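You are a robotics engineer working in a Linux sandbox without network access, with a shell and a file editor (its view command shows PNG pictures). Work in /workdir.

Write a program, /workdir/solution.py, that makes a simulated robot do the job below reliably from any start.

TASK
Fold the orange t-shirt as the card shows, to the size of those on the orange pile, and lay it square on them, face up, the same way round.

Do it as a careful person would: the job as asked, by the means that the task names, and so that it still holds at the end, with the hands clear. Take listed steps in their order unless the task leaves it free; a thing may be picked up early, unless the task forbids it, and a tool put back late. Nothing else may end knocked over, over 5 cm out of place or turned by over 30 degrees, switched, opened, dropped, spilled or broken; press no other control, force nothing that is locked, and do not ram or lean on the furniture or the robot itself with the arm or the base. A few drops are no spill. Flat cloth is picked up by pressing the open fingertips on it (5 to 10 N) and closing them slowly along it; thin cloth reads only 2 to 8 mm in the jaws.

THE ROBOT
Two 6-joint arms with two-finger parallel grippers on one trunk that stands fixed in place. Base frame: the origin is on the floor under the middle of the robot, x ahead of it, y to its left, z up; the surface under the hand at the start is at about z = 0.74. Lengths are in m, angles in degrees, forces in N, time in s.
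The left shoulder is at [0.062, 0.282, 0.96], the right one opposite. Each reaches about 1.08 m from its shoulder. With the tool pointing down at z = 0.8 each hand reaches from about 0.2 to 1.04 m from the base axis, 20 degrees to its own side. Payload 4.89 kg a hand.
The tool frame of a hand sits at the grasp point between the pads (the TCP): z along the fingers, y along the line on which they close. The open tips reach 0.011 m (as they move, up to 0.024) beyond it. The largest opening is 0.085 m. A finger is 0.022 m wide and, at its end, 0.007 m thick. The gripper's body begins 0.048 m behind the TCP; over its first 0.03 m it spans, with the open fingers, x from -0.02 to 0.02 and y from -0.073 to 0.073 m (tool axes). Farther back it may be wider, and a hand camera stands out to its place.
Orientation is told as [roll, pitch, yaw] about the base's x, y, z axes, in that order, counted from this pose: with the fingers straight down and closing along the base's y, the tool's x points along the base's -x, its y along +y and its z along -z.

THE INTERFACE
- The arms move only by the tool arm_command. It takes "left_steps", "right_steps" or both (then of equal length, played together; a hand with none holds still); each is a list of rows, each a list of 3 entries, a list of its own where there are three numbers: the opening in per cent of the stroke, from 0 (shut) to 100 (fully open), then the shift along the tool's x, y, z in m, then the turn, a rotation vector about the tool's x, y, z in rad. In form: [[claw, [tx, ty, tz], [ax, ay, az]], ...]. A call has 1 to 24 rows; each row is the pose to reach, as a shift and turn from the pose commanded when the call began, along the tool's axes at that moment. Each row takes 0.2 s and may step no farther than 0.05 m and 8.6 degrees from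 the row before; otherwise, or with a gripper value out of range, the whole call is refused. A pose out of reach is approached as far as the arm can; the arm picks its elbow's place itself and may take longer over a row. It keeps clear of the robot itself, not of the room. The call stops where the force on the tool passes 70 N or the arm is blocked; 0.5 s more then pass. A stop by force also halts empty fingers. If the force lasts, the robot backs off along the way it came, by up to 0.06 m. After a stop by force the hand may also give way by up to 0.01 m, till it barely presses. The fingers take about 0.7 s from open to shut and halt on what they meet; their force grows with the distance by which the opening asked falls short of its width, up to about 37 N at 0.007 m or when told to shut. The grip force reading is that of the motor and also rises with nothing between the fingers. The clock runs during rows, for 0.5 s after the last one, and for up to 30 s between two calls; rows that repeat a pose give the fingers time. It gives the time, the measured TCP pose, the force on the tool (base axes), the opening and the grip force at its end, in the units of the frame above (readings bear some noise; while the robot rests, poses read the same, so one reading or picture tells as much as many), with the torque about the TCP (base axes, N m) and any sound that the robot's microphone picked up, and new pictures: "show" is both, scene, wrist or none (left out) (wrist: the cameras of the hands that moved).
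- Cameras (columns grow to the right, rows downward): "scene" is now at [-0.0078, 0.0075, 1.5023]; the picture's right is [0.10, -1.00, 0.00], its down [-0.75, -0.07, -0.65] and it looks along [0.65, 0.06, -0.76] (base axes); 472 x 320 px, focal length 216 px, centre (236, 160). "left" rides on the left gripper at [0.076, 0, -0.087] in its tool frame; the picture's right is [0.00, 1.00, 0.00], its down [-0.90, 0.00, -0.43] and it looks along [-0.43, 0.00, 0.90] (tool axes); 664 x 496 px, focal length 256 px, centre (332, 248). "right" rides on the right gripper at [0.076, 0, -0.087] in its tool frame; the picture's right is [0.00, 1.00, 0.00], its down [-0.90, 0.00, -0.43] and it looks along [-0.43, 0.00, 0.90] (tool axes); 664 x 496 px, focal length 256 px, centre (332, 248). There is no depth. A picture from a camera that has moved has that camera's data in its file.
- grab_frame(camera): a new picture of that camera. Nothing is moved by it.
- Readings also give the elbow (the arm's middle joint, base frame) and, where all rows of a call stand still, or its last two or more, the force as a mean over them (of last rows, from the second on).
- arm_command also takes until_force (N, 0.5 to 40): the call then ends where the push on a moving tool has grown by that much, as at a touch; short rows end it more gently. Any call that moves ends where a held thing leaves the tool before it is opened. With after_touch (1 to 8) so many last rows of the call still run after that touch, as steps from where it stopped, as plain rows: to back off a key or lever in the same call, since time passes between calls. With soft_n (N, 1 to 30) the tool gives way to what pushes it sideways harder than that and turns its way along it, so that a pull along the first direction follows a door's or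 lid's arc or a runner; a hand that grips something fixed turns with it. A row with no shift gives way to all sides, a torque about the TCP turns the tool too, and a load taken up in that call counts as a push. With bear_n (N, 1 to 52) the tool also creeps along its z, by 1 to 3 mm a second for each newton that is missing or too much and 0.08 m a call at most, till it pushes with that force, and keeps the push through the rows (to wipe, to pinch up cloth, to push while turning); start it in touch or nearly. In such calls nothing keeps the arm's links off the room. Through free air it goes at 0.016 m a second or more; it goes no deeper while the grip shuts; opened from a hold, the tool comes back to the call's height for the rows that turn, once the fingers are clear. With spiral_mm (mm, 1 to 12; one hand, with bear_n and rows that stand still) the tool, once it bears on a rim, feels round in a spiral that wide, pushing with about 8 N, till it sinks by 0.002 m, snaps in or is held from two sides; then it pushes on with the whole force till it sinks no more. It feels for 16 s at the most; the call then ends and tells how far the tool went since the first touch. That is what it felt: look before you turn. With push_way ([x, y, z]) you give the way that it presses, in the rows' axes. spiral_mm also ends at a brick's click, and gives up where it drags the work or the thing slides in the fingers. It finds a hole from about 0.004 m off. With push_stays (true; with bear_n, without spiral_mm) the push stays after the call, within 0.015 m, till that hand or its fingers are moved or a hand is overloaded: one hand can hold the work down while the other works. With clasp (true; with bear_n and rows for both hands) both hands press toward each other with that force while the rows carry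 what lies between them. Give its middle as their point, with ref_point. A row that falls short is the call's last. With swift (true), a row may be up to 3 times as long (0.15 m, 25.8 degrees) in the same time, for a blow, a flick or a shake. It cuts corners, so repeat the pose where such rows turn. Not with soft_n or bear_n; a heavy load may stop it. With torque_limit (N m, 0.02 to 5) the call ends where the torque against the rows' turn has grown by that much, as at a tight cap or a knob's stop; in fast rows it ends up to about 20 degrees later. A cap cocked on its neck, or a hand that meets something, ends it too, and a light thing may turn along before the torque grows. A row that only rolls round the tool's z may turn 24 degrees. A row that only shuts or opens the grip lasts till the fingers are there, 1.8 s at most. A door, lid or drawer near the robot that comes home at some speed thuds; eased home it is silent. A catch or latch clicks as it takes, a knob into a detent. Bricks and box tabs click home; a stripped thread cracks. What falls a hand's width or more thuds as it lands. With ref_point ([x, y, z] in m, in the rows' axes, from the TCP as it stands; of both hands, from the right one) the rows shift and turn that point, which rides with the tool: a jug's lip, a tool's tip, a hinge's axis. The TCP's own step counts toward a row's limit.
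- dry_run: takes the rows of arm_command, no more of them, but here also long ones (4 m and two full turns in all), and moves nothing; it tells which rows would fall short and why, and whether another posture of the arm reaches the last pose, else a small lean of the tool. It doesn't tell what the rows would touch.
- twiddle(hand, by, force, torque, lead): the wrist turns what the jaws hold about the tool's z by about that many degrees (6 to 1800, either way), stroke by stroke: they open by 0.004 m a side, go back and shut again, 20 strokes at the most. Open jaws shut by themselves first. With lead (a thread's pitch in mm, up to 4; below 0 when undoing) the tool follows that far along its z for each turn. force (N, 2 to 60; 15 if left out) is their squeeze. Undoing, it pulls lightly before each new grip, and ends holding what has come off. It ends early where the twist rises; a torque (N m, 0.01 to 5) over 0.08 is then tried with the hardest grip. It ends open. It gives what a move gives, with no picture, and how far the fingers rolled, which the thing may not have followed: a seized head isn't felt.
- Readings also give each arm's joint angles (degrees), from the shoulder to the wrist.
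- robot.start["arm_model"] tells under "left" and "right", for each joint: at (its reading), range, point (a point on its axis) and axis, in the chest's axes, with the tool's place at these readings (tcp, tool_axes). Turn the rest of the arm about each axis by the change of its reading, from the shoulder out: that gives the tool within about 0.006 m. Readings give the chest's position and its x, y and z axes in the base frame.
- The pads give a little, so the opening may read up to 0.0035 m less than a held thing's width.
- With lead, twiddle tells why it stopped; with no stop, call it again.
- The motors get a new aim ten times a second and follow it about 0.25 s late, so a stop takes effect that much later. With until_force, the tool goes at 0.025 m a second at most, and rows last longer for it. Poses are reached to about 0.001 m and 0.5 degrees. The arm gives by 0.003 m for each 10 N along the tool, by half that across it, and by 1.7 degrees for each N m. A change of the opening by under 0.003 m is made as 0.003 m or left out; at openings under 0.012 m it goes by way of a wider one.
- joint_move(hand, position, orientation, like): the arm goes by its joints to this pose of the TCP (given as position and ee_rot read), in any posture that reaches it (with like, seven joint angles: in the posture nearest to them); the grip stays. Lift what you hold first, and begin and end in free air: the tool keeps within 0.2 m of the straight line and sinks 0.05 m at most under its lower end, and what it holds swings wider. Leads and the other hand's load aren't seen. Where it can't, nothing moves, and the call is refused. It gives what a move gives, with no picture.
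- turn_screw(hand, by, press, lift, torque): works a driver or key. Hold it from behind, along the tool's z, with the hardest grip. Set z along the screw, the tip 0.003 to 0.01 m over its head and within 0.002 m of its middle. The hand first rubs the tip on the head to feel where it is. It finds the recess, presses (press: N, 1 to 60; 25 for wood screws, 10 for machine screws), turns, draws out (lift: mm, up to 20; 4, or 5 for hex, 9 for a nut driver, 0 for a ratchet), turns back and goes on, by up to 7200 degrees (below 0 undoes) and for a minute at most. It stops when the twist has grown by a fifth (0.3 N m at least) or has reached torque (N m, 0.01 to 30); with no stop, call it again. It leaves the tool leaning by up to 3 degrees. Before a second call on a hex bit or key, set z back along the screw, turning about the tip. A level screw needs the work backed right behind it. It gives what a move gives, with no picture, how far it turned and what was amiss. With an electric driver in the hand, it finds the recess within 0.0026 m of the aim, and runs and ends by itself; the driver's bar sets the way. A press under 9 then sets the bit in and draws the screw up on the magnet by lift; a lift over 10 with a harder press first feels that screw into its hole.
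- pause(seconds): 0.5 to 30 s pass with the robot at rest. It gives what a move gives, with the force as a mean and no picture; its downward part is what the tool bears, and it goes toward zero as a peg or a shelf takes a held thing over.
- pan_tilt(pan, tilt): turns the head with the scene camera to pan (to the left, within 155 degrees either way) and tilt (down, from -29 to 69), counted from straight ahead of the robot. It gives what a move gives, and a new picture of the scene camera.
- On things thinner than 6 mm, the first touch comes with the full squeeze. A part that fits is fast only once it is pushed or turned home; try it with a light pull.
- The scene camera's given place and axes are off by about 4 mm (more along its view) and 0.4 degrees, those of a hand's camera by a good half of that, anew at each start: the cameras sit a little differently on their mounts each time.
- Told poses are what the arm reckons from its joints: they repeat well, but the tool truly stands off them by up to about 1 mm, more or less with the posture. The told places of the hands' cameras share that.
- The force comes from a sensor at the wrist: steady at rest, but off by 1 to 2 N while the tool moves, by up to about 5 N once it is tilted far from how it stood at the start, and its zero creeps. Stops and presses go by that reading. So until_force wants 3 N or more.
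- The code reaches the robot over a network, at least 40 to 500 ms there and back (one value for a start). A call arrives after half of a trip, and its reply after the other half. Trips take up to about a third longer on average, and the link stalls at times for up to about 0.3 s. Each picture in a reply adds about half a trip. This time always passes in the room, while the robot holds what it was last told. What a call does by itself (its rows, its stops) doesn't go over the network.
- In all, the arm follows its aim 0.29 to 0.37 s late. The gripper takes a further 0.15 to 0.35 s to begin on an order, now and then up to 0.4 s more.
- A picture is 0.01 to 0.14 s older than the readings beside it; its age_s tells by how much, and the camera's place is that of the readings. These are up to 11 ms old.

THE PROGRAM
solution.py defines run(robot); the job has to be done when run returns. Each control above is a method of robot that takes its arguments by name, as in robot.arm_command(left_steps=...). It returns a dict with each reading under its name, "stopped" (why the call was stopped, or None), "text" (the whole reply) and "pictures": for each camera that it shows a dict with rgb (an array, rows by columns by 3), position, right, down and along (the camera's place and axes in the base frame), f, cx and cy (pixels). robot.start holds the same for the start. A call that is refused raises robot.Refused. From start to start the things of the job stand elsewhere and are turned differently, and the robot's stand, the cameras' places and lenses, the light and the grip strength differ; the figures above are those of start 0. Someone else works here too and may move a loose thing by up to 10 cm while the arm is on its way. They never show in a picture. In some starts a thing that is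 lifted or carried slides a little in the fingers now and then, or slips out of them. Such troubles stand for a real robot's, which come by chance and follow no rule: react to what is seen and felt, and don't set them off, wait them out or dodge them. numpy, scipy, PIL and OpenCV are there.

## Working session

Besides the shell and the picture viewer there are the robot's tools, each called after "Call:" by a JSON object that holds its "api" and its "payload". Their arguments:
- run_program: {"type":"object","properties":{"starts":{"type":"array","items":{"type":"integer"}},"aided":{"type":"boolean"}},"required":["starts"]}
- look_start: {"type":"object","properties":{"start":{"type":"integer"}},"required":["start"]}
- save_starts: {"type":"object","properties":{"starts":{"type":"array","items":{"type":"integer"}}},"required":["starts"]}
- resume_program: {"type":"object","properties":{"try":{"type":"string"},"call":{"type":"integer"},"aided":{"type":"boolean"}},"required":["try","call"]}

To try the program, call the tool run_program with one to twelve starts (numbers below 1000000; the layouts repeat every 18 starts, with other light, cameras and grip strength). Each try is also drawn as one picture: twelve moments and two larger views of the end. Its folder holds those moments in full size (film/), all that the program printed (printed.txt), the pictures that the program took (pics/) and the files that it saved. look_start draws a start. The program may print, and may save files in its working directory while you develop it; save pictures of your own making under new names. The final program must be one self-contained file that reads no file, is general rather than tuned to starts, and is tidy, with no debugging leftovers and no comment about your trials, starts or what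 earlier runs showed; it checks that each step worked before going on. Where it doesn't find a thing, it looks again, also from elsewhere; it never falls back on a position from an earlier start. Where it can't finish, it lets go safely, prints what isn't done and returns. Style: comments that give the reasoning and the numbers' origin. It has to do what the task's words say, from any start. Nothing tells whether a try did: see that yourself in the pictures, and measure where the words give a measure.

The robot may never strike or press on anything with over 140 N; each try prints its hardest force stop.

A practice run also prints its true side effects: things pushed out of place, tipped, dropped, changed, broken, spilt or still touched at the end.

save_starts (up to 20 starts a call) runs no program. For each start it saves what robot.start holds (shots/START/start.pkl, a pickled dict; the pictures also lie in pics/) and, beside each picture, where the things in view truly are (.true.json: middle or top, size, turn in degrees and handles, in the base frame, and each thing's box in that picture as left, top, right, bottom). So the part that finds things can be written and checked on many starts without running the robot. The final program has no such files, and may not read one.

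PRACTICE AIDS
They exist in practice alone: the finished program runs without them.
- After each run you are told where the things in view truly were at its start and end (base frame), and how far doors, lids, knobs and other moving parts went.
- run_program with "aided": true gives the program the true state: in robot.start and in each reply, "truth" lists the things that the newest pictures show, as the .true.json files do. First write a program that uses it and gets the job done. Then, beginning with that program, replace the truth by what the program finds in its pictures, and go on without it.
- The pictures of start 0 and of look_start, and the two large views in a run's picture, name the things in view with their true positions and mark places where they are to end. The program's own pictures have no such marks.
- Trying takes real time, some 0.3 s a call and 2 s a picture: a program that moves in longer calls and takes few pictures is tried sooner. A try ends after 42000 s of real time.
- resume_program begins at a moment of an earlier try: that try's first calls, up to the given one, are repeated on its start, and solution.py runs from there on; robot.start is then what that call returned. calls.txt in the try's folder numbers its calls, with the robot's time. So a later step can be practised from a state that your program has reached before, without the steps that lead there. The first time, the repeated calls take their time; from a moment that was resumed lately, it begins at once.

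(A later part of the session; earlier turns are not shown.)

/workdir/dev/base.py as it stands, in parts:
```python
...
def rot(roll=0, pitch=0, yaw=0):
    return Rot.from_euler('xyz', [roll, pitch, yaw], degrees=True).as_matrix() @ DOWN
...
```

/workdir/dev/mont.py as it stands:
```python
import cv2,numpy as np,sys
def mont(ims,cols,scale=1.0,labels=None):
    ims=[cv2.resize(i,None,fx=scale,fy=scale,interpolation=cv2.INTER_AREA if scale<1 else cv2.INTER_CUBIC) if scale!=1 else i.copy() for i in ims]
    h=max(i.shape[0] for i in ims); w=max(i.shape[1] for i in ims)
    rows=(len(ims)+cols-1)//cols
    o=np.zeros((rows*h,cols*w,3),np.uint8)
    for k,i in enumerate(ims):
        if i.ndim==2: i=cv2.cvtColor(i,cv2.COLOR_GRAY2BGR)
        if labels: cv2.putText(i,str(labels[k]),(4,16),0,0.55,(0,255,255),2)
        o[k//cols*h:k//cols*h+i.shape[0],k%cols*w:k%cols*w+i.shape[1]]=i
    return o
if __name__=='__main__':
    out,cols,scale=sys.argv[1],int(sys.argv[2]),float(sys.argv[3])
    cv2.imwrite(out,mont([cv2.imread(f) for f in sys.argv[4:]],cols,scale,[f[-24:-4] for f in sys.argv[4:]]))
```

View /workdir/dev/out/a.png

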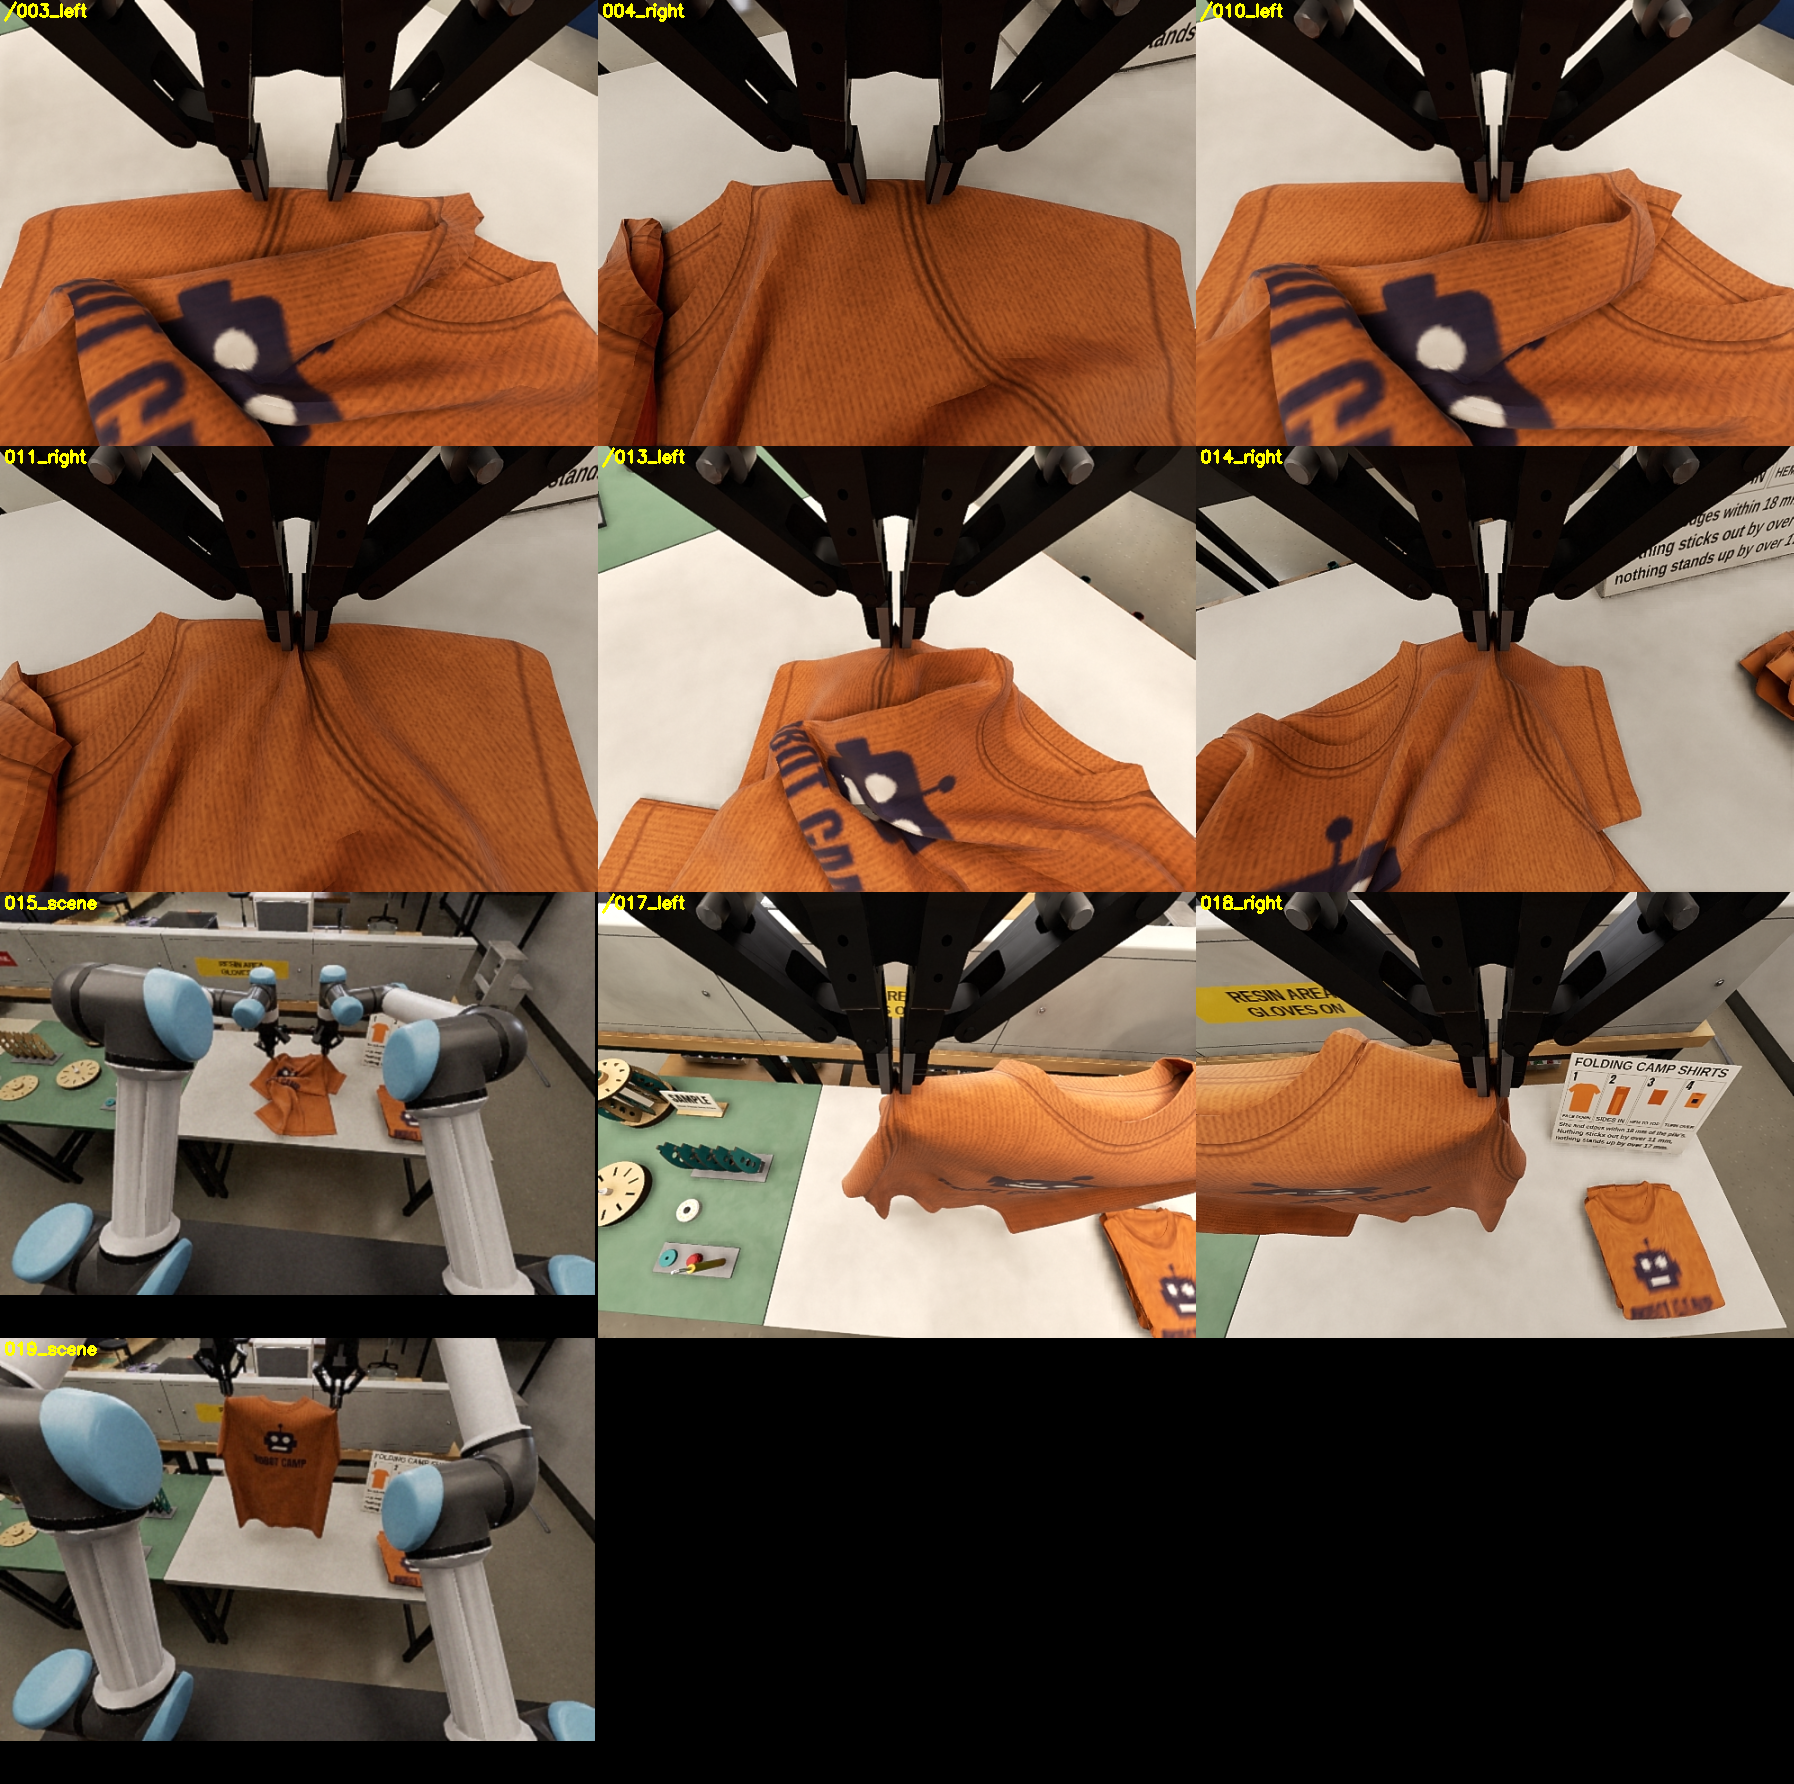

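```bash
cd /workdir; cat > dev/kin.py <<'E'
import numpy as np
from base import rot
def ik(hand,p,R):
    """elbow-up UR solution; returns dict with stretch (m, <=0.817), points"""
    s=1 if hand=='left' else -1
    B=np.array([0.06,0.42*s,0.96]); z=R[:,2]
    w=np.array(p)-0.2423*z; d=w-B
    r=np.hypot(d[0],d[1]); a=np.arctan2(d[1],d[0])+s*np.arcsin(0.134/r)
    f=np.array([np.cos(a),np.sin(a),0]); l=np.array([-np.sin(a),np.cos(a),0])
    ax5=np.cross(z,l); n=np.linalg.norm(ax5); ax5/=n
    w4=w-0.1*ax5; e=w4-B
    u,v=e@f,e[2]; D=np.hypot(u,v)
    c=(0.425**2+D*D-0.392**2)/(2*0.425*D); t=np.arctan2(v,u)+np.arccos(np.clip(c,-1,1))
    elbow=B+0.425*(np.cos(t)*f+np.sin(t)*np.array([0,0,1]))
    q6=np.degrees(np.arctan2(-R[:,0]@np.cross(ax5,z),-R[:,0]@ax5))
    return dict(D=D,sing=np.degrees(np.arcsin(min(1,n))),w=w,w4=w4,elbow=elbow,q6=q6,w3=B+u*f+v*np.array([0,0,1]))
if __name__=='__main__':
    np.set_printoptions(precision=3,suppress=True)
    print(ik('left',[0.7021,0.2544,1.2411],rot(0,0,3.9)))
    print(ik('right',[0.7095,-0.0204,1.2139],rot(0,0,-3.3)))
    print(ik('left',[0.7459,0.1819,0.7666],rot(0,0,55)))
    for pitch in (-30,-45,-60,-75,-90):
      for x,z in ((0.96,1.25),(0.96,1.2),(0.8,1.05),(0.47,0.77)):
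        a=ik('left',[x,0.0,z],rot(0,pitch,0)); b=ik('right',[x,-0.02,z],rot(0,pitch,0));c=ik('left',[x,0.27,z],rot(0,pitch,0))
        print(pitch,x,z,'%.3f %.3f %.3f'%(a['D'],b['D'],c['D']),c['w'],c['w4'],c['sing'].round(),b['sing'].round())
E
cd dev; python3 kin.py
```

```text
{'D': np.float64(0.7588288749533674), 'sing': np.float64(90.0), 'w': array([0.702, 0.254, 1.483]), 'w4': array([0.602, 0.259, 1.483]), 'elbow': array([0.243, 0.411, 1.343]), 'q6': np.float64(6.703163680504478), 'w3': array([0.609, 0.393, 1.483])}
{'D': np.float64(0.8183188032022806), 'sing': np.float64(89.99999879258174), 'w': array([ 0.71 , -0.02 ,  1.456]), 'w4': array([ 0.616, -0.057,  1.456]), 'elbow': array([ 0.374, -0.296,  1.218]), 'q6': np.float64(-24.781096739582164), 'w3': array([ 0.666, -0.182,  1.456])}
{'D': np.float64(0.6155240935761079), 'sing': np.float64(90.0), 'w': array([0.746, 0.182, 1.009]), 'w4': array([0.647, 0.197, 1.009]), 'elbow': array([0.364, 0.375, 1.254]), 'q6': np.float64(63.50820627251372), 'w3': array([0.667, 0.329, 1.009])}
-30 0.96 1.25 0.907 0.899 0.828 [0.839 0.27  1.46 ] [0.752 0.272 1.41 ] 89.0 81.0
-30 0.96 1.2 0.884 0.875 0.802 [0.839 0.27  1.41 ] [0.752 0.272 1.36 ] 89.0 81.0
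-30 0.8 1.05 0.695 0.685 0.591 [0.679 0.27  1.26 ] [0.592 0.272 1.21 ] 89.0 79.0
-30 0.47 0.77 0.401 0.384 0.212 [0.349 0.27  0.98 ] [0.262 0.275 0.93 ] 88.0 72.0
-45 0.96 1.25 0.853 0.844 0.768 [0.789 0.27  1.421] [0.718 0.272 1.351] 89.0 76.0
-45 0.96 1.2 0.831 0.822 0.744 [0.789 0.27  1.371] [0.718 0.272 1.301] 89.0 76.0
-45 0.8 1.05 0.650 0.639 0.537 [0.629 0.27  1.221] [0.558 0.272 1.151] 89.0 73.0
-45 0.47 0.77 0.390 0.374 0.198 [0.299 0.27  0.941] [0.228 0.275 0.871] 87.0 61.0
-60 0.96 1.25 0.812 0.803 0.721 [0.75  0.27  1.371] [0.7   0.271 1.285] 89.0 72.0
-60 0.96 1.2 0.794 0.784 0.700 [0.75  0.27  1.321] [0.7   0.271 1.235] 89.0 72.0
-60 0.8 1.05 0.622 0.610 0.500 [0.59  0.27  1.171] [0.54  0.272 1.085] 89.0 68.0
-60 0.47 0.77 0.407 0.391 0.224 [0.26  0.27  0.891] [0.21  0.274 0.805] 86.0 51.0
-75 0.96 1.25 0.791 0.781 0.693 [0.726 0.27  1.313] [0.7   0.271 1.216] 89.0 70.0
-75 0.96 1.2 0.776 0.766 0.676 [0.726 0.27  1.263] [0.7   0.271 1.166] 89.0 70.0
-75 0.8 1.05 0.617 0.605 0.488 [0.566 0.27  1.113] [0.54  0.271 1.016] 88.0 65.0
-75 0.47 0.77 0.453 0.438 0.277 [0.236 0.27  0.833] [0.21  0.272 0.736] 85.0 44.0
-90 0.96 1.25 0.792 0.781 0.688 [0.718 0.27  1.25 ] [0.718 0.27  1.15 ] 89.0 69.0
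-90 0.96 1.2 0.781 0.771 0.676 [0.718 0.27  1.2  ] [0.718 0.27  1.1  ] 89.0 69.0
-90 0.8 1.05 0.637 0.624 0.502 [0.558 0.27  1.05 ] [0.558 0.27  0.95 ] 88.0 63.0
-90 0.47 0.77 0.520 0.504 0.342 [0.228 0.27  0.77 ] [0.228 0.27  0.67 ] 85.0 41.0
```

```bash
cd /workdir; cat > dev/base.py <<'E'
import numpy as np, cv2, pickle, time
from scipy.spatial.transform import Rotation as Rot
DOWN = np.diag([-1.0, 1.0, -1.0])
HANDS=('left','right')
def rot(roll=0, pitch=0, yaw=0):
    return Rot.from_euler('xyz', [roll, pitch, yaw], degrees=True).as_matrix() @ DOWN
def about(axis, deg):
    a=np.array(axis,float); return Rot.from_rotvec(a/np.linalg.norm(a)*np.radians(deg)).as_matrix()
class Arms:
    def __init__(s, robot):
        s.robot = robot; s.last = robot.start; s.t0=time.time()
        s.claw = {h: float(np.clip(robot.start[h+'_grip_width']/0.0853*100,0,100)) for h in HANDS}
        for h in s.claw:
            if s.claw[h]<16: s.claw[h]=0
        s.aim={}; s.n=0
        if robot.start['time']>0: s.last=robot.pause(seconds=0.5)
        for h in HANDS: s.sync(h)
    def pose(s, h):
        return np.array(s.last[h+'_position']), rot(*s.last[h+'_ee_rot'])
    def sync(s,h):
        p,R=s.pose(h); F=np.array(s.last[h+'_wrist_force'])
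        if np.linalg.norm(F)>3: p=p-0.00015*(F+R[:,2]*(F@R[:,2]))
        s.aim[h]=(p,R)
    def rows(s,h,path):
        p0,R0=s.aim[h]
        return [[float(c), (R0.T@(p-p0)).tolist(), Rot.from_matrix(R0.T@R).as_rotvec().tolist()] for p,R,c in path]
    def play(s, paths, tag='', **kw):
        n = len(next(iter(paths.values())))
        for a in range(0, n, 24):
            s.last = s.robot.arm_command(**{h+'_steps':s.rows(h,p[a:a+24]) for h,p in paths.items()}, **kw)
            short=False
            for h,path in paths.items():
                p,R,c=path[a:a+24][-1]; s.claw[h]=c; s.aim[h]=(p,R)
                if s.last['stopped'] or 'bear_n' in kw or np.linalg.norm(s.pose(h)[0]-p)>0.015: s.sync(h)
            r=s.last
            print('%-8s t%.1f real %.0f'%(tag,r['time'],time.time()-s.t0), *['| %s %s %s F%s w%.4f g%.0f'%(h[0],r[h+'_position'],r[h+'_ee_rot'],r[h+'_wrist_force'],r[h+'_grip_width'],r[h+'_finger_force']) for h in paths])
            extra=r['text'].split('head pan, tilt')[-1].split('\n',1)[1:]
            if extra: print('      >>',extra[0][:300])
            if s.last['stopped']: break
        return s.last
    def plan(s, goals, step=0.045, turn=8.0, hold=0):
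        goals = {h: (g if isinstance(g, list) else [g]) for h,g in goals.items()}
        cur = {h: (*s.aim[h], s.claw[h]) for h in goals}
        paths = {h: [] for h in goals}
        for k in range(len(next(iter(goals.values())))):
            seg = {}; n = 1
            for h in goals:
                g = list(goals[h][k]) + [None]*3
                p = cur[h][0] if g[0] is None else np.array(g[0], float)
                R = cur[h][1] if g[1] is None else g[1]
                c = cur[h][2] if g[2] is None else g[2]
                w = Rot.from_matrix(cur[h][1].T@R).as_rotvec()
                n = max(n, int(np.ceil(np.linalg.norm(p-cur[h][0])/step)), int(np.ceil(np.degrees(np.linalg.norm(w))/turn)))
                seg[h] = (p, R, c, w)
            for h,(p,R,c,w) in seg.items():
                for i in range(1, n+1):
                    paths[h].append((cur[h][0]+(p-cur[h][0])*i/n, cur[h][1]@Rot.from_rotvec(w*i/n).as_matrix(), cur[h][2]+(c-cur[h][2])*i/n))
                cur[h] = (p,R,c)
        for h in paths: paths[h] += [paths[h][-1]]*hold
        return paths
    def move(s, step=0.045, turn=8.0, hold=0, **kw):
        goals = {h: kw.pop(h) for h in HANDS if h in kw}
        return s.play(s.plan(goals,step,turn,hold), **kw)
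    def dry(s, **goals):
        paths=s.plan(goals,10,1000)
        r=s.robot.dry_run(**{h+'_steps':s.rows(h,p) for h,p in paths.items()})
        print('DRY',{k:v for k,v in r.items() if k!='pictures'} if s.n==0 else r['text'][-600:])
    def grab(s, *cams):
        for cam in cams:
            r = s.robot.grab_frame(camera=cam); s.last=r
            pic = r['pictures'][cam]; s.n+=1
        for t in r.get('truth') or []:
            if t['name']=='orange t-shirt': print('   truth',{k:v for k,v in t.items() if k not in('name','box')})
        return pic
    def pinch(s,hands,force=7,steps=(0.5,0)):
        return s.play({h:[(*s.aim[h],s.claw[h]*k) for k in (1,)+tuple(steps)] for h in hands}, bear_n=force, tag='pinch')
E
cat > dev/p3.py <<'E'
def run(robot):
    A = Arms(robot)
    L=np.array([0.748,0.186]); Rr=np.array([0.778,-0.018])
    RL=rot(0,0,55); RR=rot(0,0,-25)
    A.move(left=[((*L,0.80), RL, 35),((*L,0.769), RL, 35)], right=[((*Rr,0.80), RR, 35),((*Rr,0.769), RR, 35)])
    A.pinch(HANDS)
    y=0.13; w=0.142
    def P(x,z,pitch,yaw=15):
        return {h:((x,y+s*w,z), about((0,1,0),pitch)@rot(0,0,s*yaw)) for h,s in (('left',1),('right',-1))}
    def seq(*ps): return {h:[p[h] for p in ps] for h in HANDS}
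    A.move(**seq({'left':((*L,0.82),),'right':((*Rr,0.82),)},P(0.78,1.05,-35),P(0.96,1.25,-70)),hold=2,tag='lift')
    A.grab('left','right','scene')
    A.dry(**seq(P(0.93,1.19,-70),P(0.68,0.95,-70),P(0.52,0.81,-70),P(0.485,0.762,-70)))
    A.move(**seq(P(0.96,1.21,-70),P(0.68,0.95,-70)),step=0.035,tag='lay')
    A.grab('left','right','scene')
    A.move(**seq(P(0.53,0.81,-70),P(0.485,0.768,-70)),step=0.035,tag='lay')
    A.grab('left','right','scene')
    A.move(left=(None,None,40),right=(None,None,40),hold=2,tag='open')
    A.grab('left','right')
    A.move(**seq(P(0.44,0.80,-70),P(0.50,0.95,-30),P(0.66,1.10,0,0)),tag='away')
    A.grab('left','right','scene')
E
cat dev/base.py dev/p3.py > solution.py
cat > dev/show.py <<'E'
import cv2,glob,sys,numpy as np
sys.path.insert(0,'/workdir/dev')
from mont import mont
R=sorted(glob.glob('/workdir/runs/*'))[-1] if len(sys.argv)<2 or sys.argv[1]=='-' else glob.glob('/workdir/runs/%s*'%sys.argv[1])[0]
f=[x for x in sorted(glob.glob(R+'/pics/*.png')) if '/000_' not in x]
if len(sys.argv)>2: f=eval('f[%s]'%sys.argv[2]) if ':' in sys.argv[2] else [f[int(i)] for i in sys.argv[2].split(',')]
ims=[cv2.imread(x) if 'scene' in x else cv2.imread(x)[::-1,::-1] for x in f]
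ims=[cv2.resize(i,None,fx=1.4,fy=1.4,interpolation=cv2.INTER_CUBIC) if i.shape[1]<600 else i for i in ims]
cols=int(sys.argv[3]) if len(sys.argv)>3 else 3
cv2.imwrite('/workdir/dev/out/a.png',mont(ims,cols,float(sys.argv[4]) if len(sys.argv)>4 else 0.75,[x.split('/')[-1][:-4] for x in f]))
print(R,len(f))
E
```

```text
(no output)
```

Call:
{"api": "run_program", "payload": {"starts": [0], "aided": true}}

```text
start 0: the program ran to its end; ended at 23 s after 22 calls; force stops 0; side effects: none; picture: runs/005_start0/film.png
truly, at the start (base frame, m): orange t-shirt middle [0.636, 0.08, 0.751], its own corners (two of the hem, then the upper outer ends) [[0.534, 0.212, 0.742], [0.478, -0.074, 0.742], [0.702, -0.138, 0.741], [0.622, 0.257, 0.741]], the middle of its top edge [0.808, 0.122, 0.742], 54% lying open; folded orange t-shirt middle [0.584, -0.321, 0.771], turned -86.0 degrees; folded orange t-shirt middle [0.597, -0.325, 0.75], turned -88.0 degrees; folding card middle [0.87, -0.339, 0.842], turned -100.0 degrees; lantern stem middle [0.53, 0.616, 0.808], turned -90.0 degrees; teal lantern rib middle [0.732, 0.598, 0.81], turned -180.0 degrees
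truly, at the end (base frame, m): orange t-shirt middle [0.707, 0.128, 0.745], its own corners (two of the hem, then the upper outer ends) [[0.956, 0.296, 0.742], [0.939, -0.056, 0.741], [0.648, -0.049, 0.76], [0.665, 0.294, 0.764]], the middle of its top edge [0.488, 0.143, 0.742], 86% lying open; folded orange t-shirt middle [0.584, -0.321, 0.771], turned -86.0 degrees; folded orange t-shirt middle [0.597, -0.325, 0.75], turned -88.0 degrees; teal lantern rib middle [0.732, 0.598, 0.81], turned -180.0 degrees; stem holder middle [0.53, 0.674, 0.748], turned -90.0 degrees; teal lantern rib middle [0.732, 0.636, 0.81], turned -180.0 degrees
ers': [[1.008, 0.333, 1.122], [0.942, 0.29, 0.788], [0.968, -0.048, 0.796], [1.008, -0.07, 1.129]], 'top_z': 1.274, 'own_corners': [[0.942, 0.29, 0.788], [0.979, -0.051, 0.796], [1.008, -0.07, 1.129], [1.008, 0.333, 1.122]], 'lies_open': 0.13, 'neck': [0.994, 0.131, 1.257]}
DRY left hand would fall short: row 3, 4 (row 3: joint 4 at its end (1 is at the shoulder); short by 0.012 m and 0.0 degrees; another posture of the arm reaches the last pose)
lay      t17.1 real 289 | l [0.6791, 0.2713, 0.9488] [-35.3, -65.3, 38.1] F[-1.4, -2.0, 2.8] w0.0024 g36 | r [0.6804, -0.0114, 0.9482] [34.7, -64.9, -37.3] F[0.3, -1.3, -1.3] w0.0032 g14
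   truth {'centre': [0.775, 0.123, 0.803], 'corners': [[0.968, 0.285, 0.747], [0.698, 0.284, 0.857], [0.706, -0.045, 0.794], [0.974, -0.048, 0.744]], 'top_z': 0.975, 'own_corners': [[0.96, 0.291, 0.742], [0.965, -0.054, 0.742], [0.765, -0.058, 0.834], [0.763, 0.302, 0.821]], 'lies_open': 0.54, 'neck': [0.713, 0.13, 0.958]}
lay      t19.2 real 338 | l [0.5333, 0.2716, 0.8128] [-35.4, -65.3, 38.2] F[-2.1, -2.6, 2.9] w0.0024 g36 | r [0.5304, -0.0129, 0.8083] [34.7, -64.9, -37.3] F[0.0, -1.9, -2.2] w0.0032 g14
   truth {'centre': [0.711, 0.124, 0.752], 'corners': [[0.956, 0.296, 0.742], [0.555, 0.282, 0.792], [0.558, -0.033, 0.791], [0.951, -0.05, 0.744]], 'top_z': 0.838, 'own_corners': [[0.956, 0.296, 0.742], [0.942, -0.056, 0.742], [0.652, -0.053, 0.759], [0.664, 0.293, 0.763]], 'lies_open': 0.77, 'neck': [0.563, 0.129, 0.821]}
open     t21.4 real 362 | l [0.5333, 0.2715, 0.8128] [-34.7, -64.8, 37.6] F[-2.0, -1.9, 2.6] w0.0344 g0 | r [0.5304, -0.0129, 0.8082] [34.5, -64.9, -37.1] F[-0.4, -3.1, -1.6] w0.0344 g0
   truth {'centre': [0.707, 0.128, 0.745], 'corners': [[0.517, 0.269, 0.758], [0.542, -0.025, 0.766], [0.948, -0.051, 0.744], [0.956, 0.296, 0.742]], 'top_z': 0.777, 'own_corners': [[0.956, 0.296, 0.742], [0.939, -0.056, 0.741], [0.648, -0.049, 0.76], [0.665, 0.294, 0.764]], 'lies_open': 0.86, 'neck': [0.488, 0.143, 0.742]}
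away     t22.5 real 366 | l [0.5301, 0.2712, 0.8126] [-34.7, -64.8, 37.6] F[-1.8, -1.3, 2.4] w0.0344 g0 | r [0.4996, -0.0125, 0.8053] [35.3, -65.3, -37.9] F[-0.2, -3.1, -1.3] w0.0344 g0
   truth {'centre': [0.707, 0.128, 0.745], 'corners': [[0.517, 0.269, 0.758], [0.542, -0.025, 0.766], [0.948, -0.051, 0.744], [0.956, 0.296, 0.742]], 'top_z': 0.777, 'own_corners': [[0.956, 0.296, 0.742], [0.939, -0.056, 0.741], [0.648, -0.049, 0.76], [0.665, 0.294, 0.764]], 'lies_open': 0.86, 'neck': [0.488, 0.143, 0.742]}
```

```bash
cd /workdir; R=$(ls -d runs/* | tail -1); cat $R/printed.txt | cut -c1-900; python3 dev/show.py
```

```text
         t2.5 real 5 | l [0.7477, 0.1854, 0.7692] [-0.1, 0.1, 55.0] F[-0.3, -0.1, 1.1] w0.0295 g0 | r [0.7779, -0.0181, 0.7693] [0.1, 0.1, -25.1] F[0.1, -0.2, 0.1] w0.0295 g0
pinch    t9.3 real 102 | l [0.7482, 0.1854, 0.7664] [-0.1, 0.1, 54.9] F[-1.2, 0.6, 6.9] w0.0024 g37 | r [0.7781, -0.0174, 0.7668] [0.4, -0.1, -25.1] F[1.6, -0.4, 6.7] w0.0036 g15
lift     t13.4 real 204 | l [0.9594, 0.2716, 1.2478] [-34.8, -65.1, 37.7] F[-2.0, -2.2, 1.9] w0.0024 g36 | r [0.9617, -0.0092, 1.2462] [34.3, -64.9, -37.0] F[-0.8, -2.2, -1.8] w0.0036 g14
   truth {'centre': [0.972, 0.126, 1.046], 'corners': [[1.008, 0.333, 1.122], [0.942, 0.29, 0.788], [0.968, -0.048, 0.796], [1.008, -0.07, 1.129]], 'top_z': 1.274, 'own_corners': [[0.942, 0.29, 0.788], [0.979, -0.051, 0.796], [1.008, -0.07, 1.129], [1.008, 0.333, 1.122]], 'lies_open': 0.13, 'neck': [0.994, 0.131, 1.257]}
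DRY left hand would fall short: row 3, 4 (row 3: joint 4 at its end (1 is at the shoulder); short by 0.012 m and 0.0 degrees; another posture of the arm reaches the last pose)
lay      t17.1 real 289 | l [0.6791, 0.2713, 0.9488] [-35.3, -65.3, 38.1] F[-1.4, -2.0, 2.8] w0.0024 g36 | r [0.6804, -0.0114, 0.9482] [34.7, -64.9, -37.3] F[0.3, -1.3, -1.3] w0.0032 g14
   truth {'centre': [0.775, 0.123, 0.803], 'corners': [[0.968, 0.285, 0.747], [0.698, 0.284, 0.857], [0.706, -0.045, 0.794], [0.974, -0.048, 0.744]], 'top_z': 0.975, 'own_corners': [[0.96, 0.291, 0.742], [0.965, -0.054, 0.742], [0.765, -0.058, 0.834], [0.763, 0.302, 0.821]], 'lies_open': 0.54, 'neck': [0.713, 0.13, 0.958]}
lay      t19.2 real 338 | l [0.5333, 0.2716, 0.8128] [-35.4, -65.3, 38.2] F[-2.1, -2.6, 2.9] w0.0024 g36 | r [0.5304, -0.0129, 0.8083] [34.7, -64.9, -37.3] F[0.0, -1.9, -2.2] w0.0032 g14
   truth {'centre': [0.711, 0.124, 0.752], 'corners': [[0.956, 0.296, 0.742], [0.555, 0.282, 0.792], [0.558, -0.033, 0.791], [0.951, -0.05, 0.744]], 'top_z': 0.838, 'own_corners': [[0.956, 0.296, 0.742], [0.942, -0.056, 0.742], [0.652, -0.053, 0.759], [0.664, 0.293, 0.763]], 'lies_open': 0.77, 'neck': [0.563, 0.129, 0.821]}
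open     t21.4 real 362 | l [0.5333, 0.2715, 0.8128] [-34.7, -64.8, 37.6] F[-2.0, -1.9, 2.6] w0.0344 g0 | r [0.5304, -0.0129, 0.8082] [34.5, -64.9, -37.1] F[-0.4, -3.1, -1.6] w0.0344 g0
   truth {'centre': [0.707, 0.128, 0.745], 'corners': [[0.517, 0.269, 0.758], [0.542, -0.025, 0.766], [0.948, -0.051, 0.744], [0.956, 0.296, 0.742]], 'top_z': 0.777, 'own_corners': [[0.956, 0.296, 0.742], [0.939, -0.056, 0.741], [0.648, -0.049, 0.76], [0.665, 0.294, 0.764]], 'lies_open': 0.86, 'neck': [0.488, 0.143, 0.742]}
away     t22.5 real 366 | l [0.5301, 0.2712, 0.8126] [-34.7, -64.8, 37.6] F[-1.8, -1.3, 2.4] w0.0344 g0 | r [0.4996, -0.0125, 0.8053] [35.3, -65.3, -37.9] F[-0.2, -3.1, -1.3] w0.0344 g0
   truth {'centre': [0.707, 0.128, 0.745], 'corners': [[0.517, 0.269, 0.758], [0.542, -0.025, 0.766], [0.948, -0.051, 0.744], [0.956, 0.296, 0.742]], 'top_z': 0.777, 'own_corners': [[0.956, 0.296, 0.742], [0.939, -0.056, 0.741], [0.648, -0.049, 0.76], [0.665, 0.294, 0.764]], 'lies_open': 0.86, 'neck': [0.488, 0.143, 0.742]}
/workdir/runs/005_start0 14
```

View /workdir/dev/out/a.png

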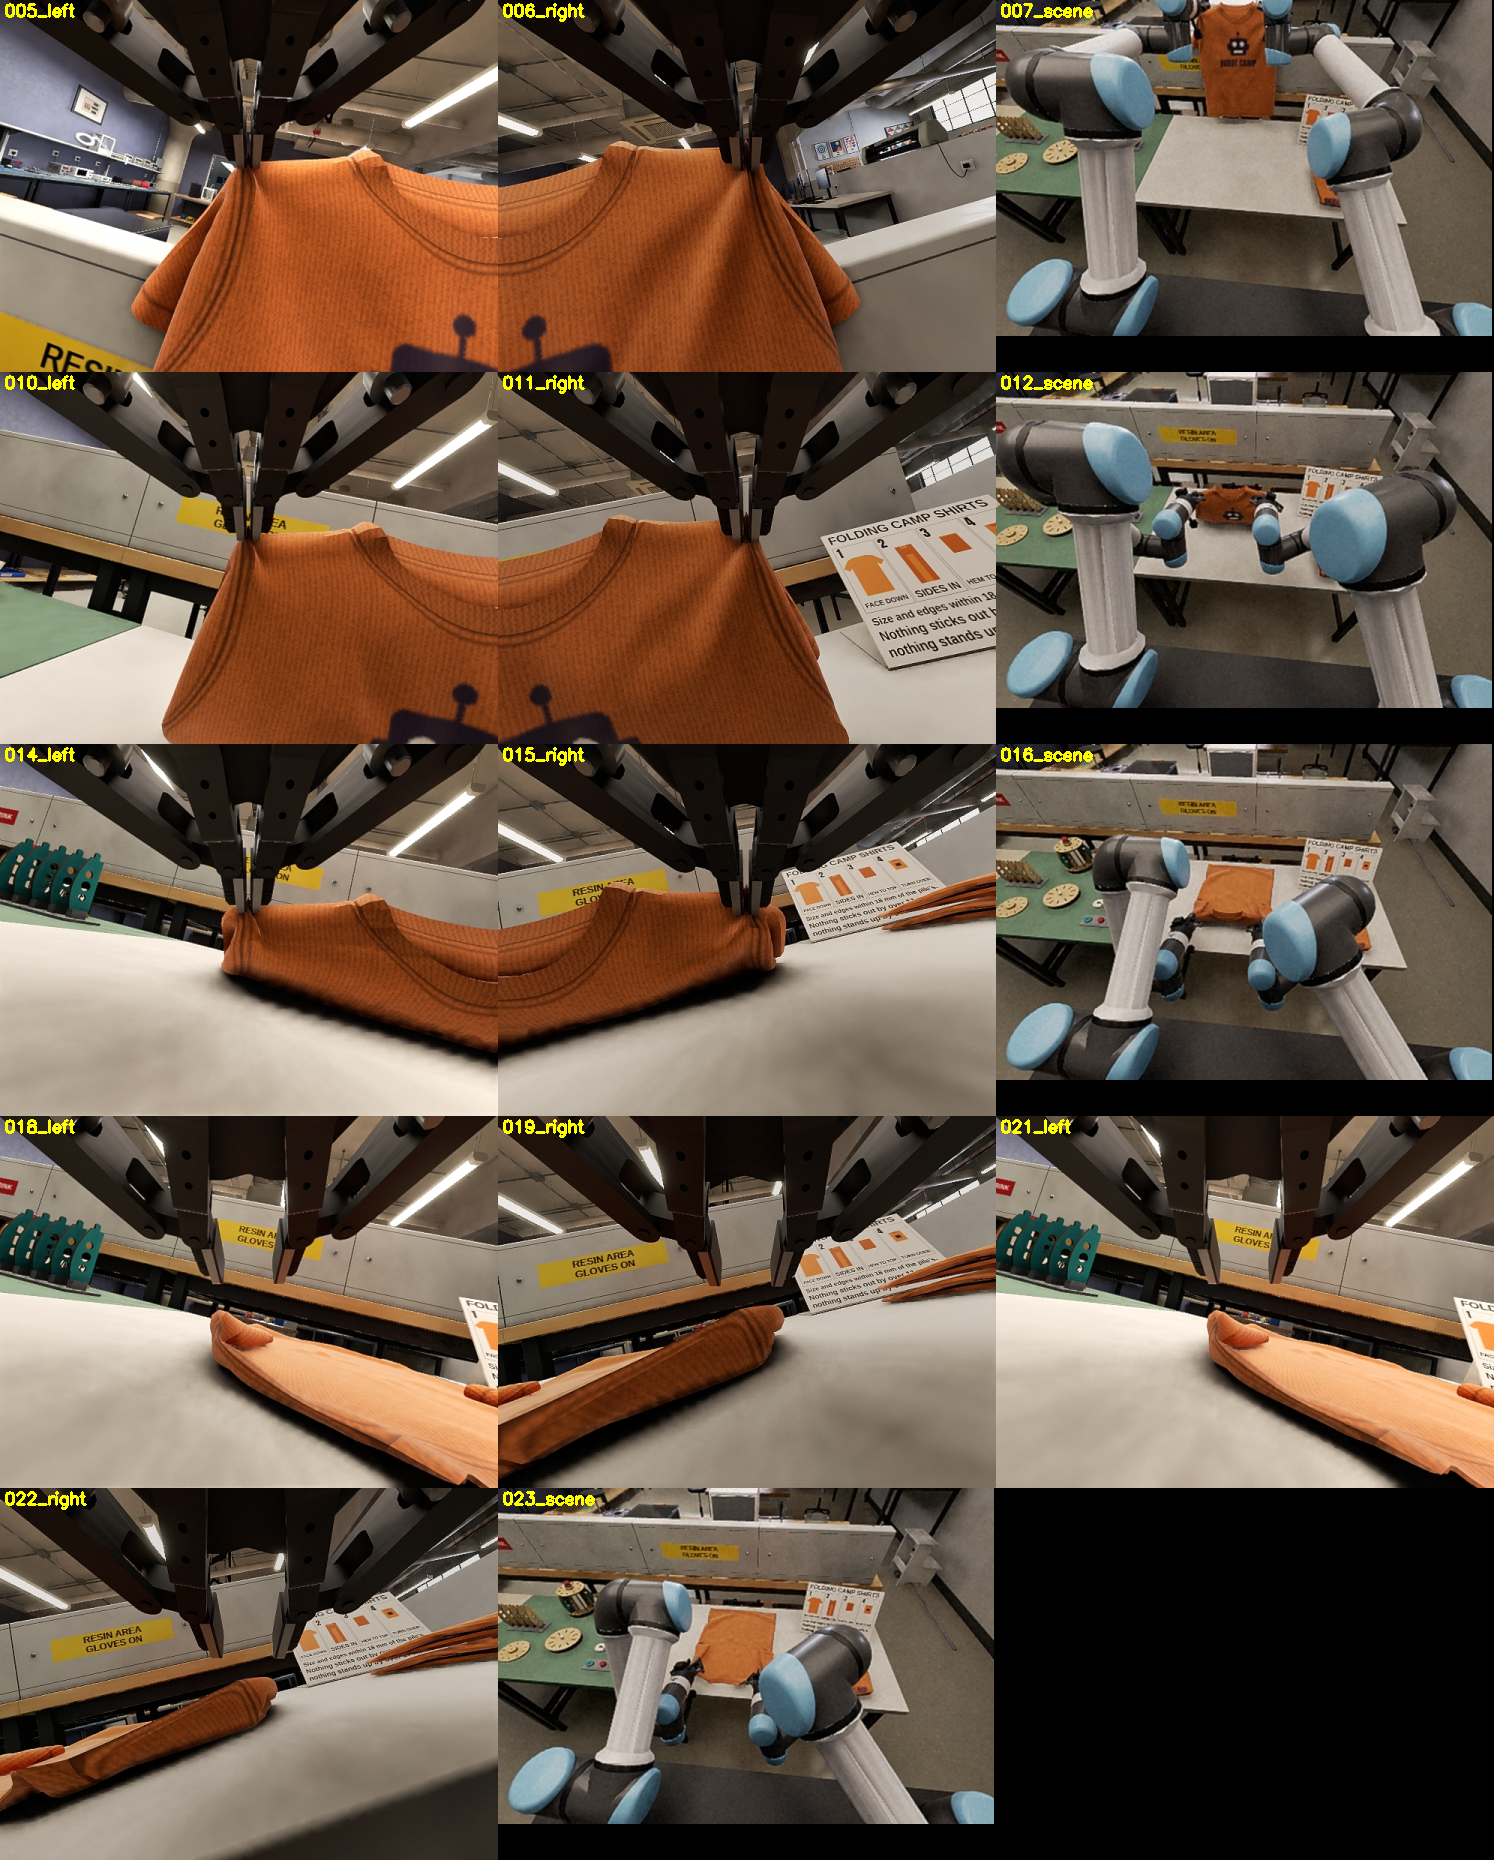

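```bash
cd /workdir; cat > dev/p4.py <<'E'
def run(robot):
    A = Arms(robot)
    A.move(left=[((0.54,0.27,0.87),),((0.70,0.22,1.10),rot(0,10,0))],right=[((0.52,-0.02,0.87),),((0.55,-0.25,1.0),rot(0,0,0))],hold=1)
    A.grab('left','right')
    A.move(left=((0.55,0.27,0.95),rot(0,0,0)),right=((0.55,-0.02,0.95),rot(0,0,0)),hold=1)
    A.grab('left','right')
E
cat dev/base.py dev/p4.py > solution.py
```

```text
(no output)
```

Call:
{"api": "resume_program", "payload": {"try": "005_start0", "call": 22, "aided": true}}

```text
start 0: the program ran to its end; ended at 30 s after 7 calls; force stops 0; side effects: none; picture: runs/006_start0/film.png
truly, at the start (base frame, m): orange t-shirt middle [0.636, 0.08, 0.751], its own corners (two of the hem, then the upper outer ends) [[0.534, 0.212, 0.742], [0.478, -0.074, 0.742], [0.702, -0.138, 0.741], [0.622, 0.257, 0.741]], the middle of its top edge [0.808, 0.122, 0.742], 54% lying open; folded orange t-shirt middle [0.584, -0.321, 0.771], turned -86.0 degrees; folded orange t-shirt middle [0.597, -0.325, 0.75], turned -88.0 degrees; folding card middle [0.87, -0.339, 0.842], turned -100.0 degrees; lantern stem middle [0.53, 0.616, 0.808], turned -90.0 degrees; teal lantern rib middle [0.732, 0.598, 0.81], turned -180.0 degrees
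truly, at the end (base frame, m): orange t-shirt middle [0.707, 0.128, 0.745], its own corners (two of the hem, then the upper outer ends) [[0.956, 0.296, 0.742], [0.939, -0.056, 0.741], [0.648, -0.049, 0.76], [0.665, 0.294, 0.764]], the middle of its top edge [0.488, 0.143, 0.742], 86% lying open; folded orange t-shirt middle [0.584, -0.321, 0.771], turned -86.0 degrees; folded orange t-shirt middle [0.597, -0.325, 0.75], turned -88.0 degrees; lantern stem middle [0.53, 0.616, 0.808], turned -90.0 degrees; teal lantern rib middle [0.732, 0.598, 0.81], turned -180.0 degrees; teal lantern rib middle [0.732, 0.636, 0.81], turned -180.0 degrees
         t27.4 real 4 | l [0.7, 0.2186, 1.1002] [0.1, 10.1, 0.1] F[0.2, -0.4, -0.8] w0.0344 g0 | r [0.5502, -0.2497, 1.0013] [-0.3, 0.0, 0.0] F[-0.6, 0.2, 0.6] w0.0344 g0
   truth {'centre': [0.707, 0.128, 0.745], 'corners': [[0.517, 0.269, 0.758], [0.542, -0.025, 0.766], [0.948, -0.051, 0.744], [0.956, 0.296, 0.742]], 'top_z': 0.777, 'own_corners': [[0.956, 0.296, 0.742], [0.939, -0.056, 0.741], [0.648, -0.049, 0.76], [0.665, 0.294, 0.764]], 'lies_open': 0.86, 'neck': [0.488, 0.143, 0.742]}
         t29.8 real 7 | l [0.5491, 0.269, 0.9501] [0.2, 0.2, 0.1] F[-0.1, -0.3, -0.2] w0.0344 g0 | r [0.5501, -0.0198, 0.9496] [-0.3, 0.0, 0.0] F[0.1, -1.0, 0.3] w0.0344 g0
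   truth {'centre': [0.707, 0.128, 0.745], 'corners': [[0.517, 0.269, 0.758], [0.542, -0.025, 0.766], [0.948, -0.051, 0.744], [0.956, 0.296, 0.742]], 'top_z': 0.777, 'own_corners': [[0.956, 0.296, 0.742], [0.939, -0.056, 0.741], [0.648, -0.049, 0.76], [0.665, 0.294, 0.764]], 'lies_open': 0.86, 'neck': [0.488, 0.143, 0.742]}
```

```bash
cd /workdir; R=$(ls -d runs/* | tail -1); cat $R/printed.txt | cut -c1-300; ls $R/pics;  python3 dev/show.py - -4: 2 1.2
```

```text
         t27.4 real 4 | l [0.7, 0.2186, 1.1002] [0.1, 10.1, 0.1] F[0.2, -0.4, -0.8] w0.0344 g0 | r [0.5502, -0.2497, 1.0013] [-0.3, 0.0, 0.0] F[-0.6, 0.2, 0.6] w0.0344 g0
   truth {'centre': [0.707, 0.128, 0.745], 'corners': [[0.517, 0.269, 0.758], [0.542, -0.025, 0.766], [0.948, -0.051, 0.744], [0.956, 0.296, 0.742]], 'top_z': 0.777, 'own_corners': [[0.956, 0.296, 0.742], [0.939, -0.056, 0.741], [0.648, -0.049, 0.76], [0.665, 0.294, 0.764]], 'lies_open': 0.86, 'neck
         t29.8 real 7 | l [0.5491, 0.269, 0.9501] [0.2, 0.2, 0.1] F[-0.1, -0.3, -0.2] w0.0344 g0 | r [0.5501, -0.0198, 0.9496] [-0.3, 0.0, 0.0] F[0.1, -1.0, 0.3] w0.0344 g0
   truth {'centre': [0.707, 0.128, 0.745], 'corners': [[0.517, 0.269, 0.758], [0.542, -0.025, 0.766], [0.948, -0.051, 0.744], [0.956, 0.296, 0.742]], 'top_z': 0.777, 'own_corners': [[0.956, 0.296, 0.742], [0.939, -0.056, 0.741], [0.648, -0.049, 0.76], [0.665, 0.294, 0.764]], 'lies_open': 0.86, 'neck
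026_scene.json
026_scene.png
029_left.json
029_left.png
030_right.json
030_right.png
033_left.json
033_left.png
034_right.json
034_right.png
/workdir/runs/006_start0 4
```

View /workdir/dev/out/a.png

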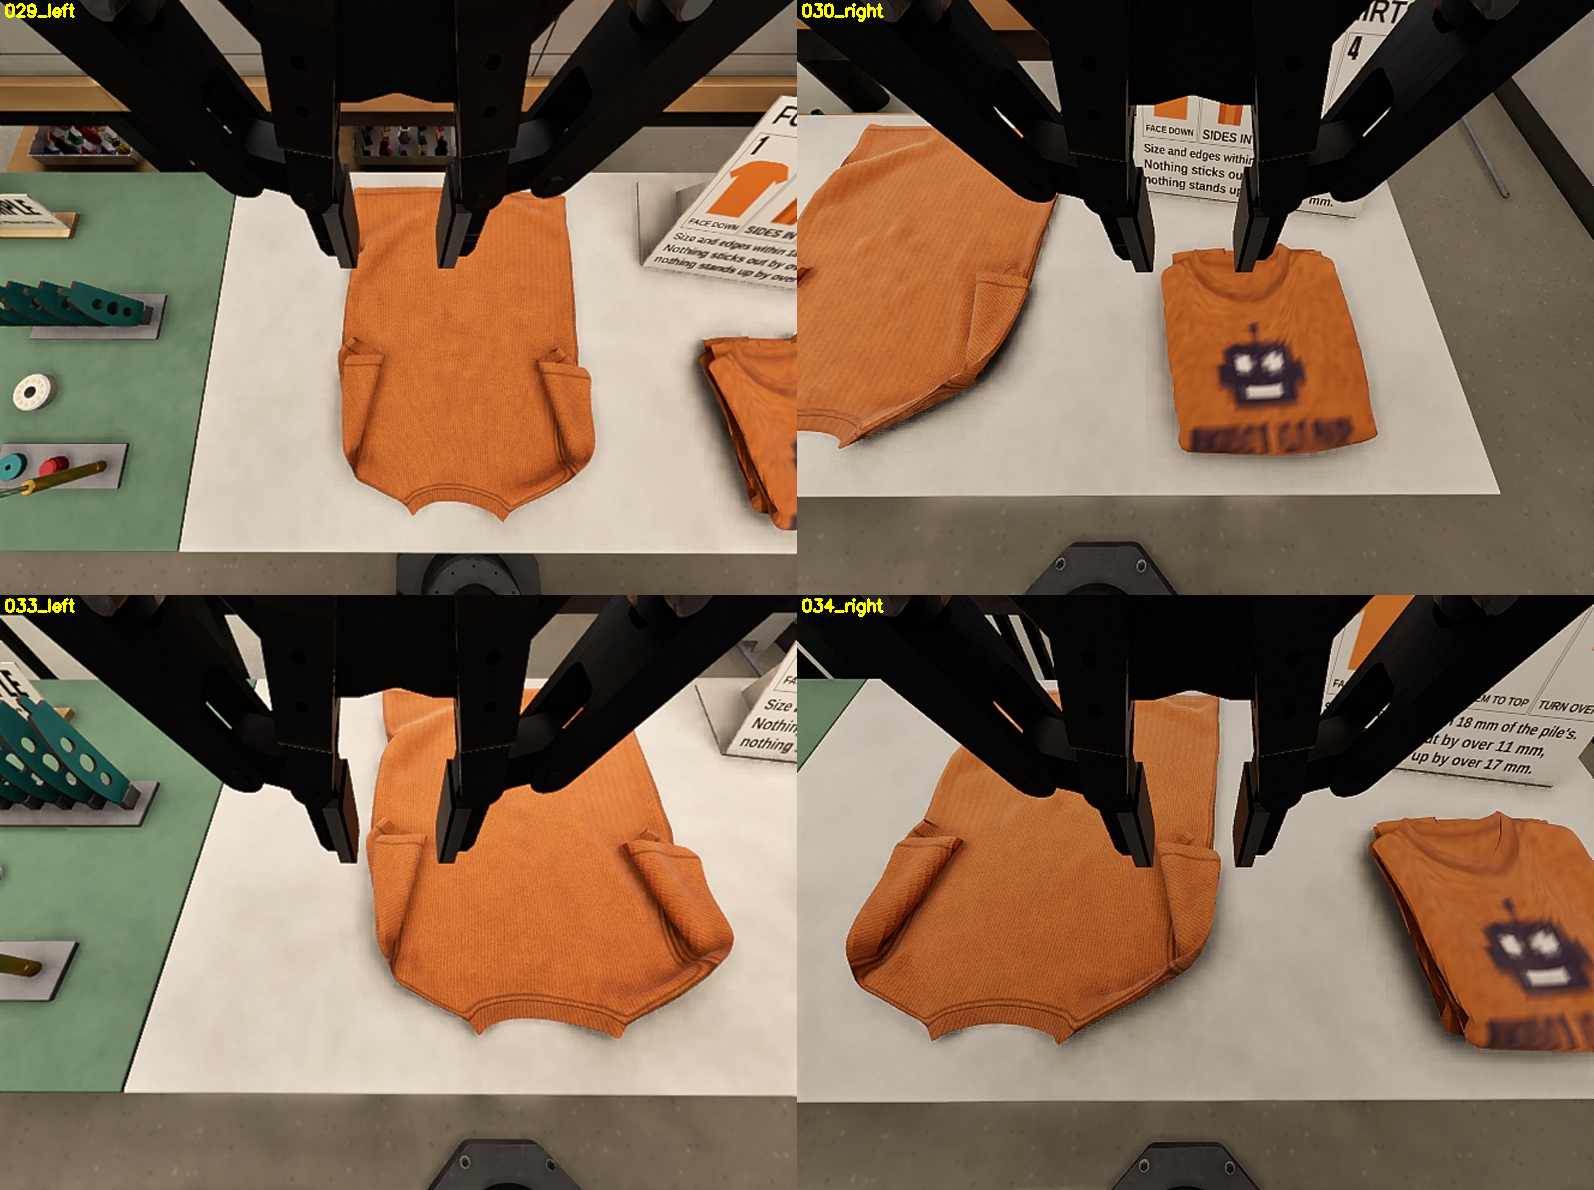

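```bash
cd /workdir; cat > dev/p4.py <<'E'
def top(A):
    A.move(left=[(A.aim['left'][0]+(0,0,0.08),),((0.80,0.13,1.12),rot(0,15,0),100)],right=[(A.aim['right'][0]+(0,0,0.08),),((0.55,-0.25,1.0),rot(0,0,0),100)],hold=1)
    A.grab('left')
def run(robot):
    A = Arms(robot)
    RL=rot(0,0,70);RR=rot(0,0,-70)
    L=np.array([0.635,0.275]); Rr=np.array([0.622,-0.025])
    A.move(left=[((0.54,0.27,0.87),),((*L,0.85),RL,30),((*L,0.80),)],right=[((0.52,-0.02,0.87),),((*Rr,0.85),RR,30),((*Rr,0.80),)],hold=1)
    A.grab('left','right')
    A.move(left=((*L,0.771),),right=((*Rr,0.771),),step=0.015,hold=1)
    A.grab('left','right')
    for k in (0.5,1):
        A.move(left=((*(L+k*np.array([-0.04,0.12])),0.771-0.003*k),),right=((*(Rr+k*np.array([-0.04,-0.12])),0.771-0.003*k),),step=0.015)
        A.grab('left','right')
    top(A)
E
cat dev/base.py dev/p4.py > solution.py
```

```text
(no output)
```

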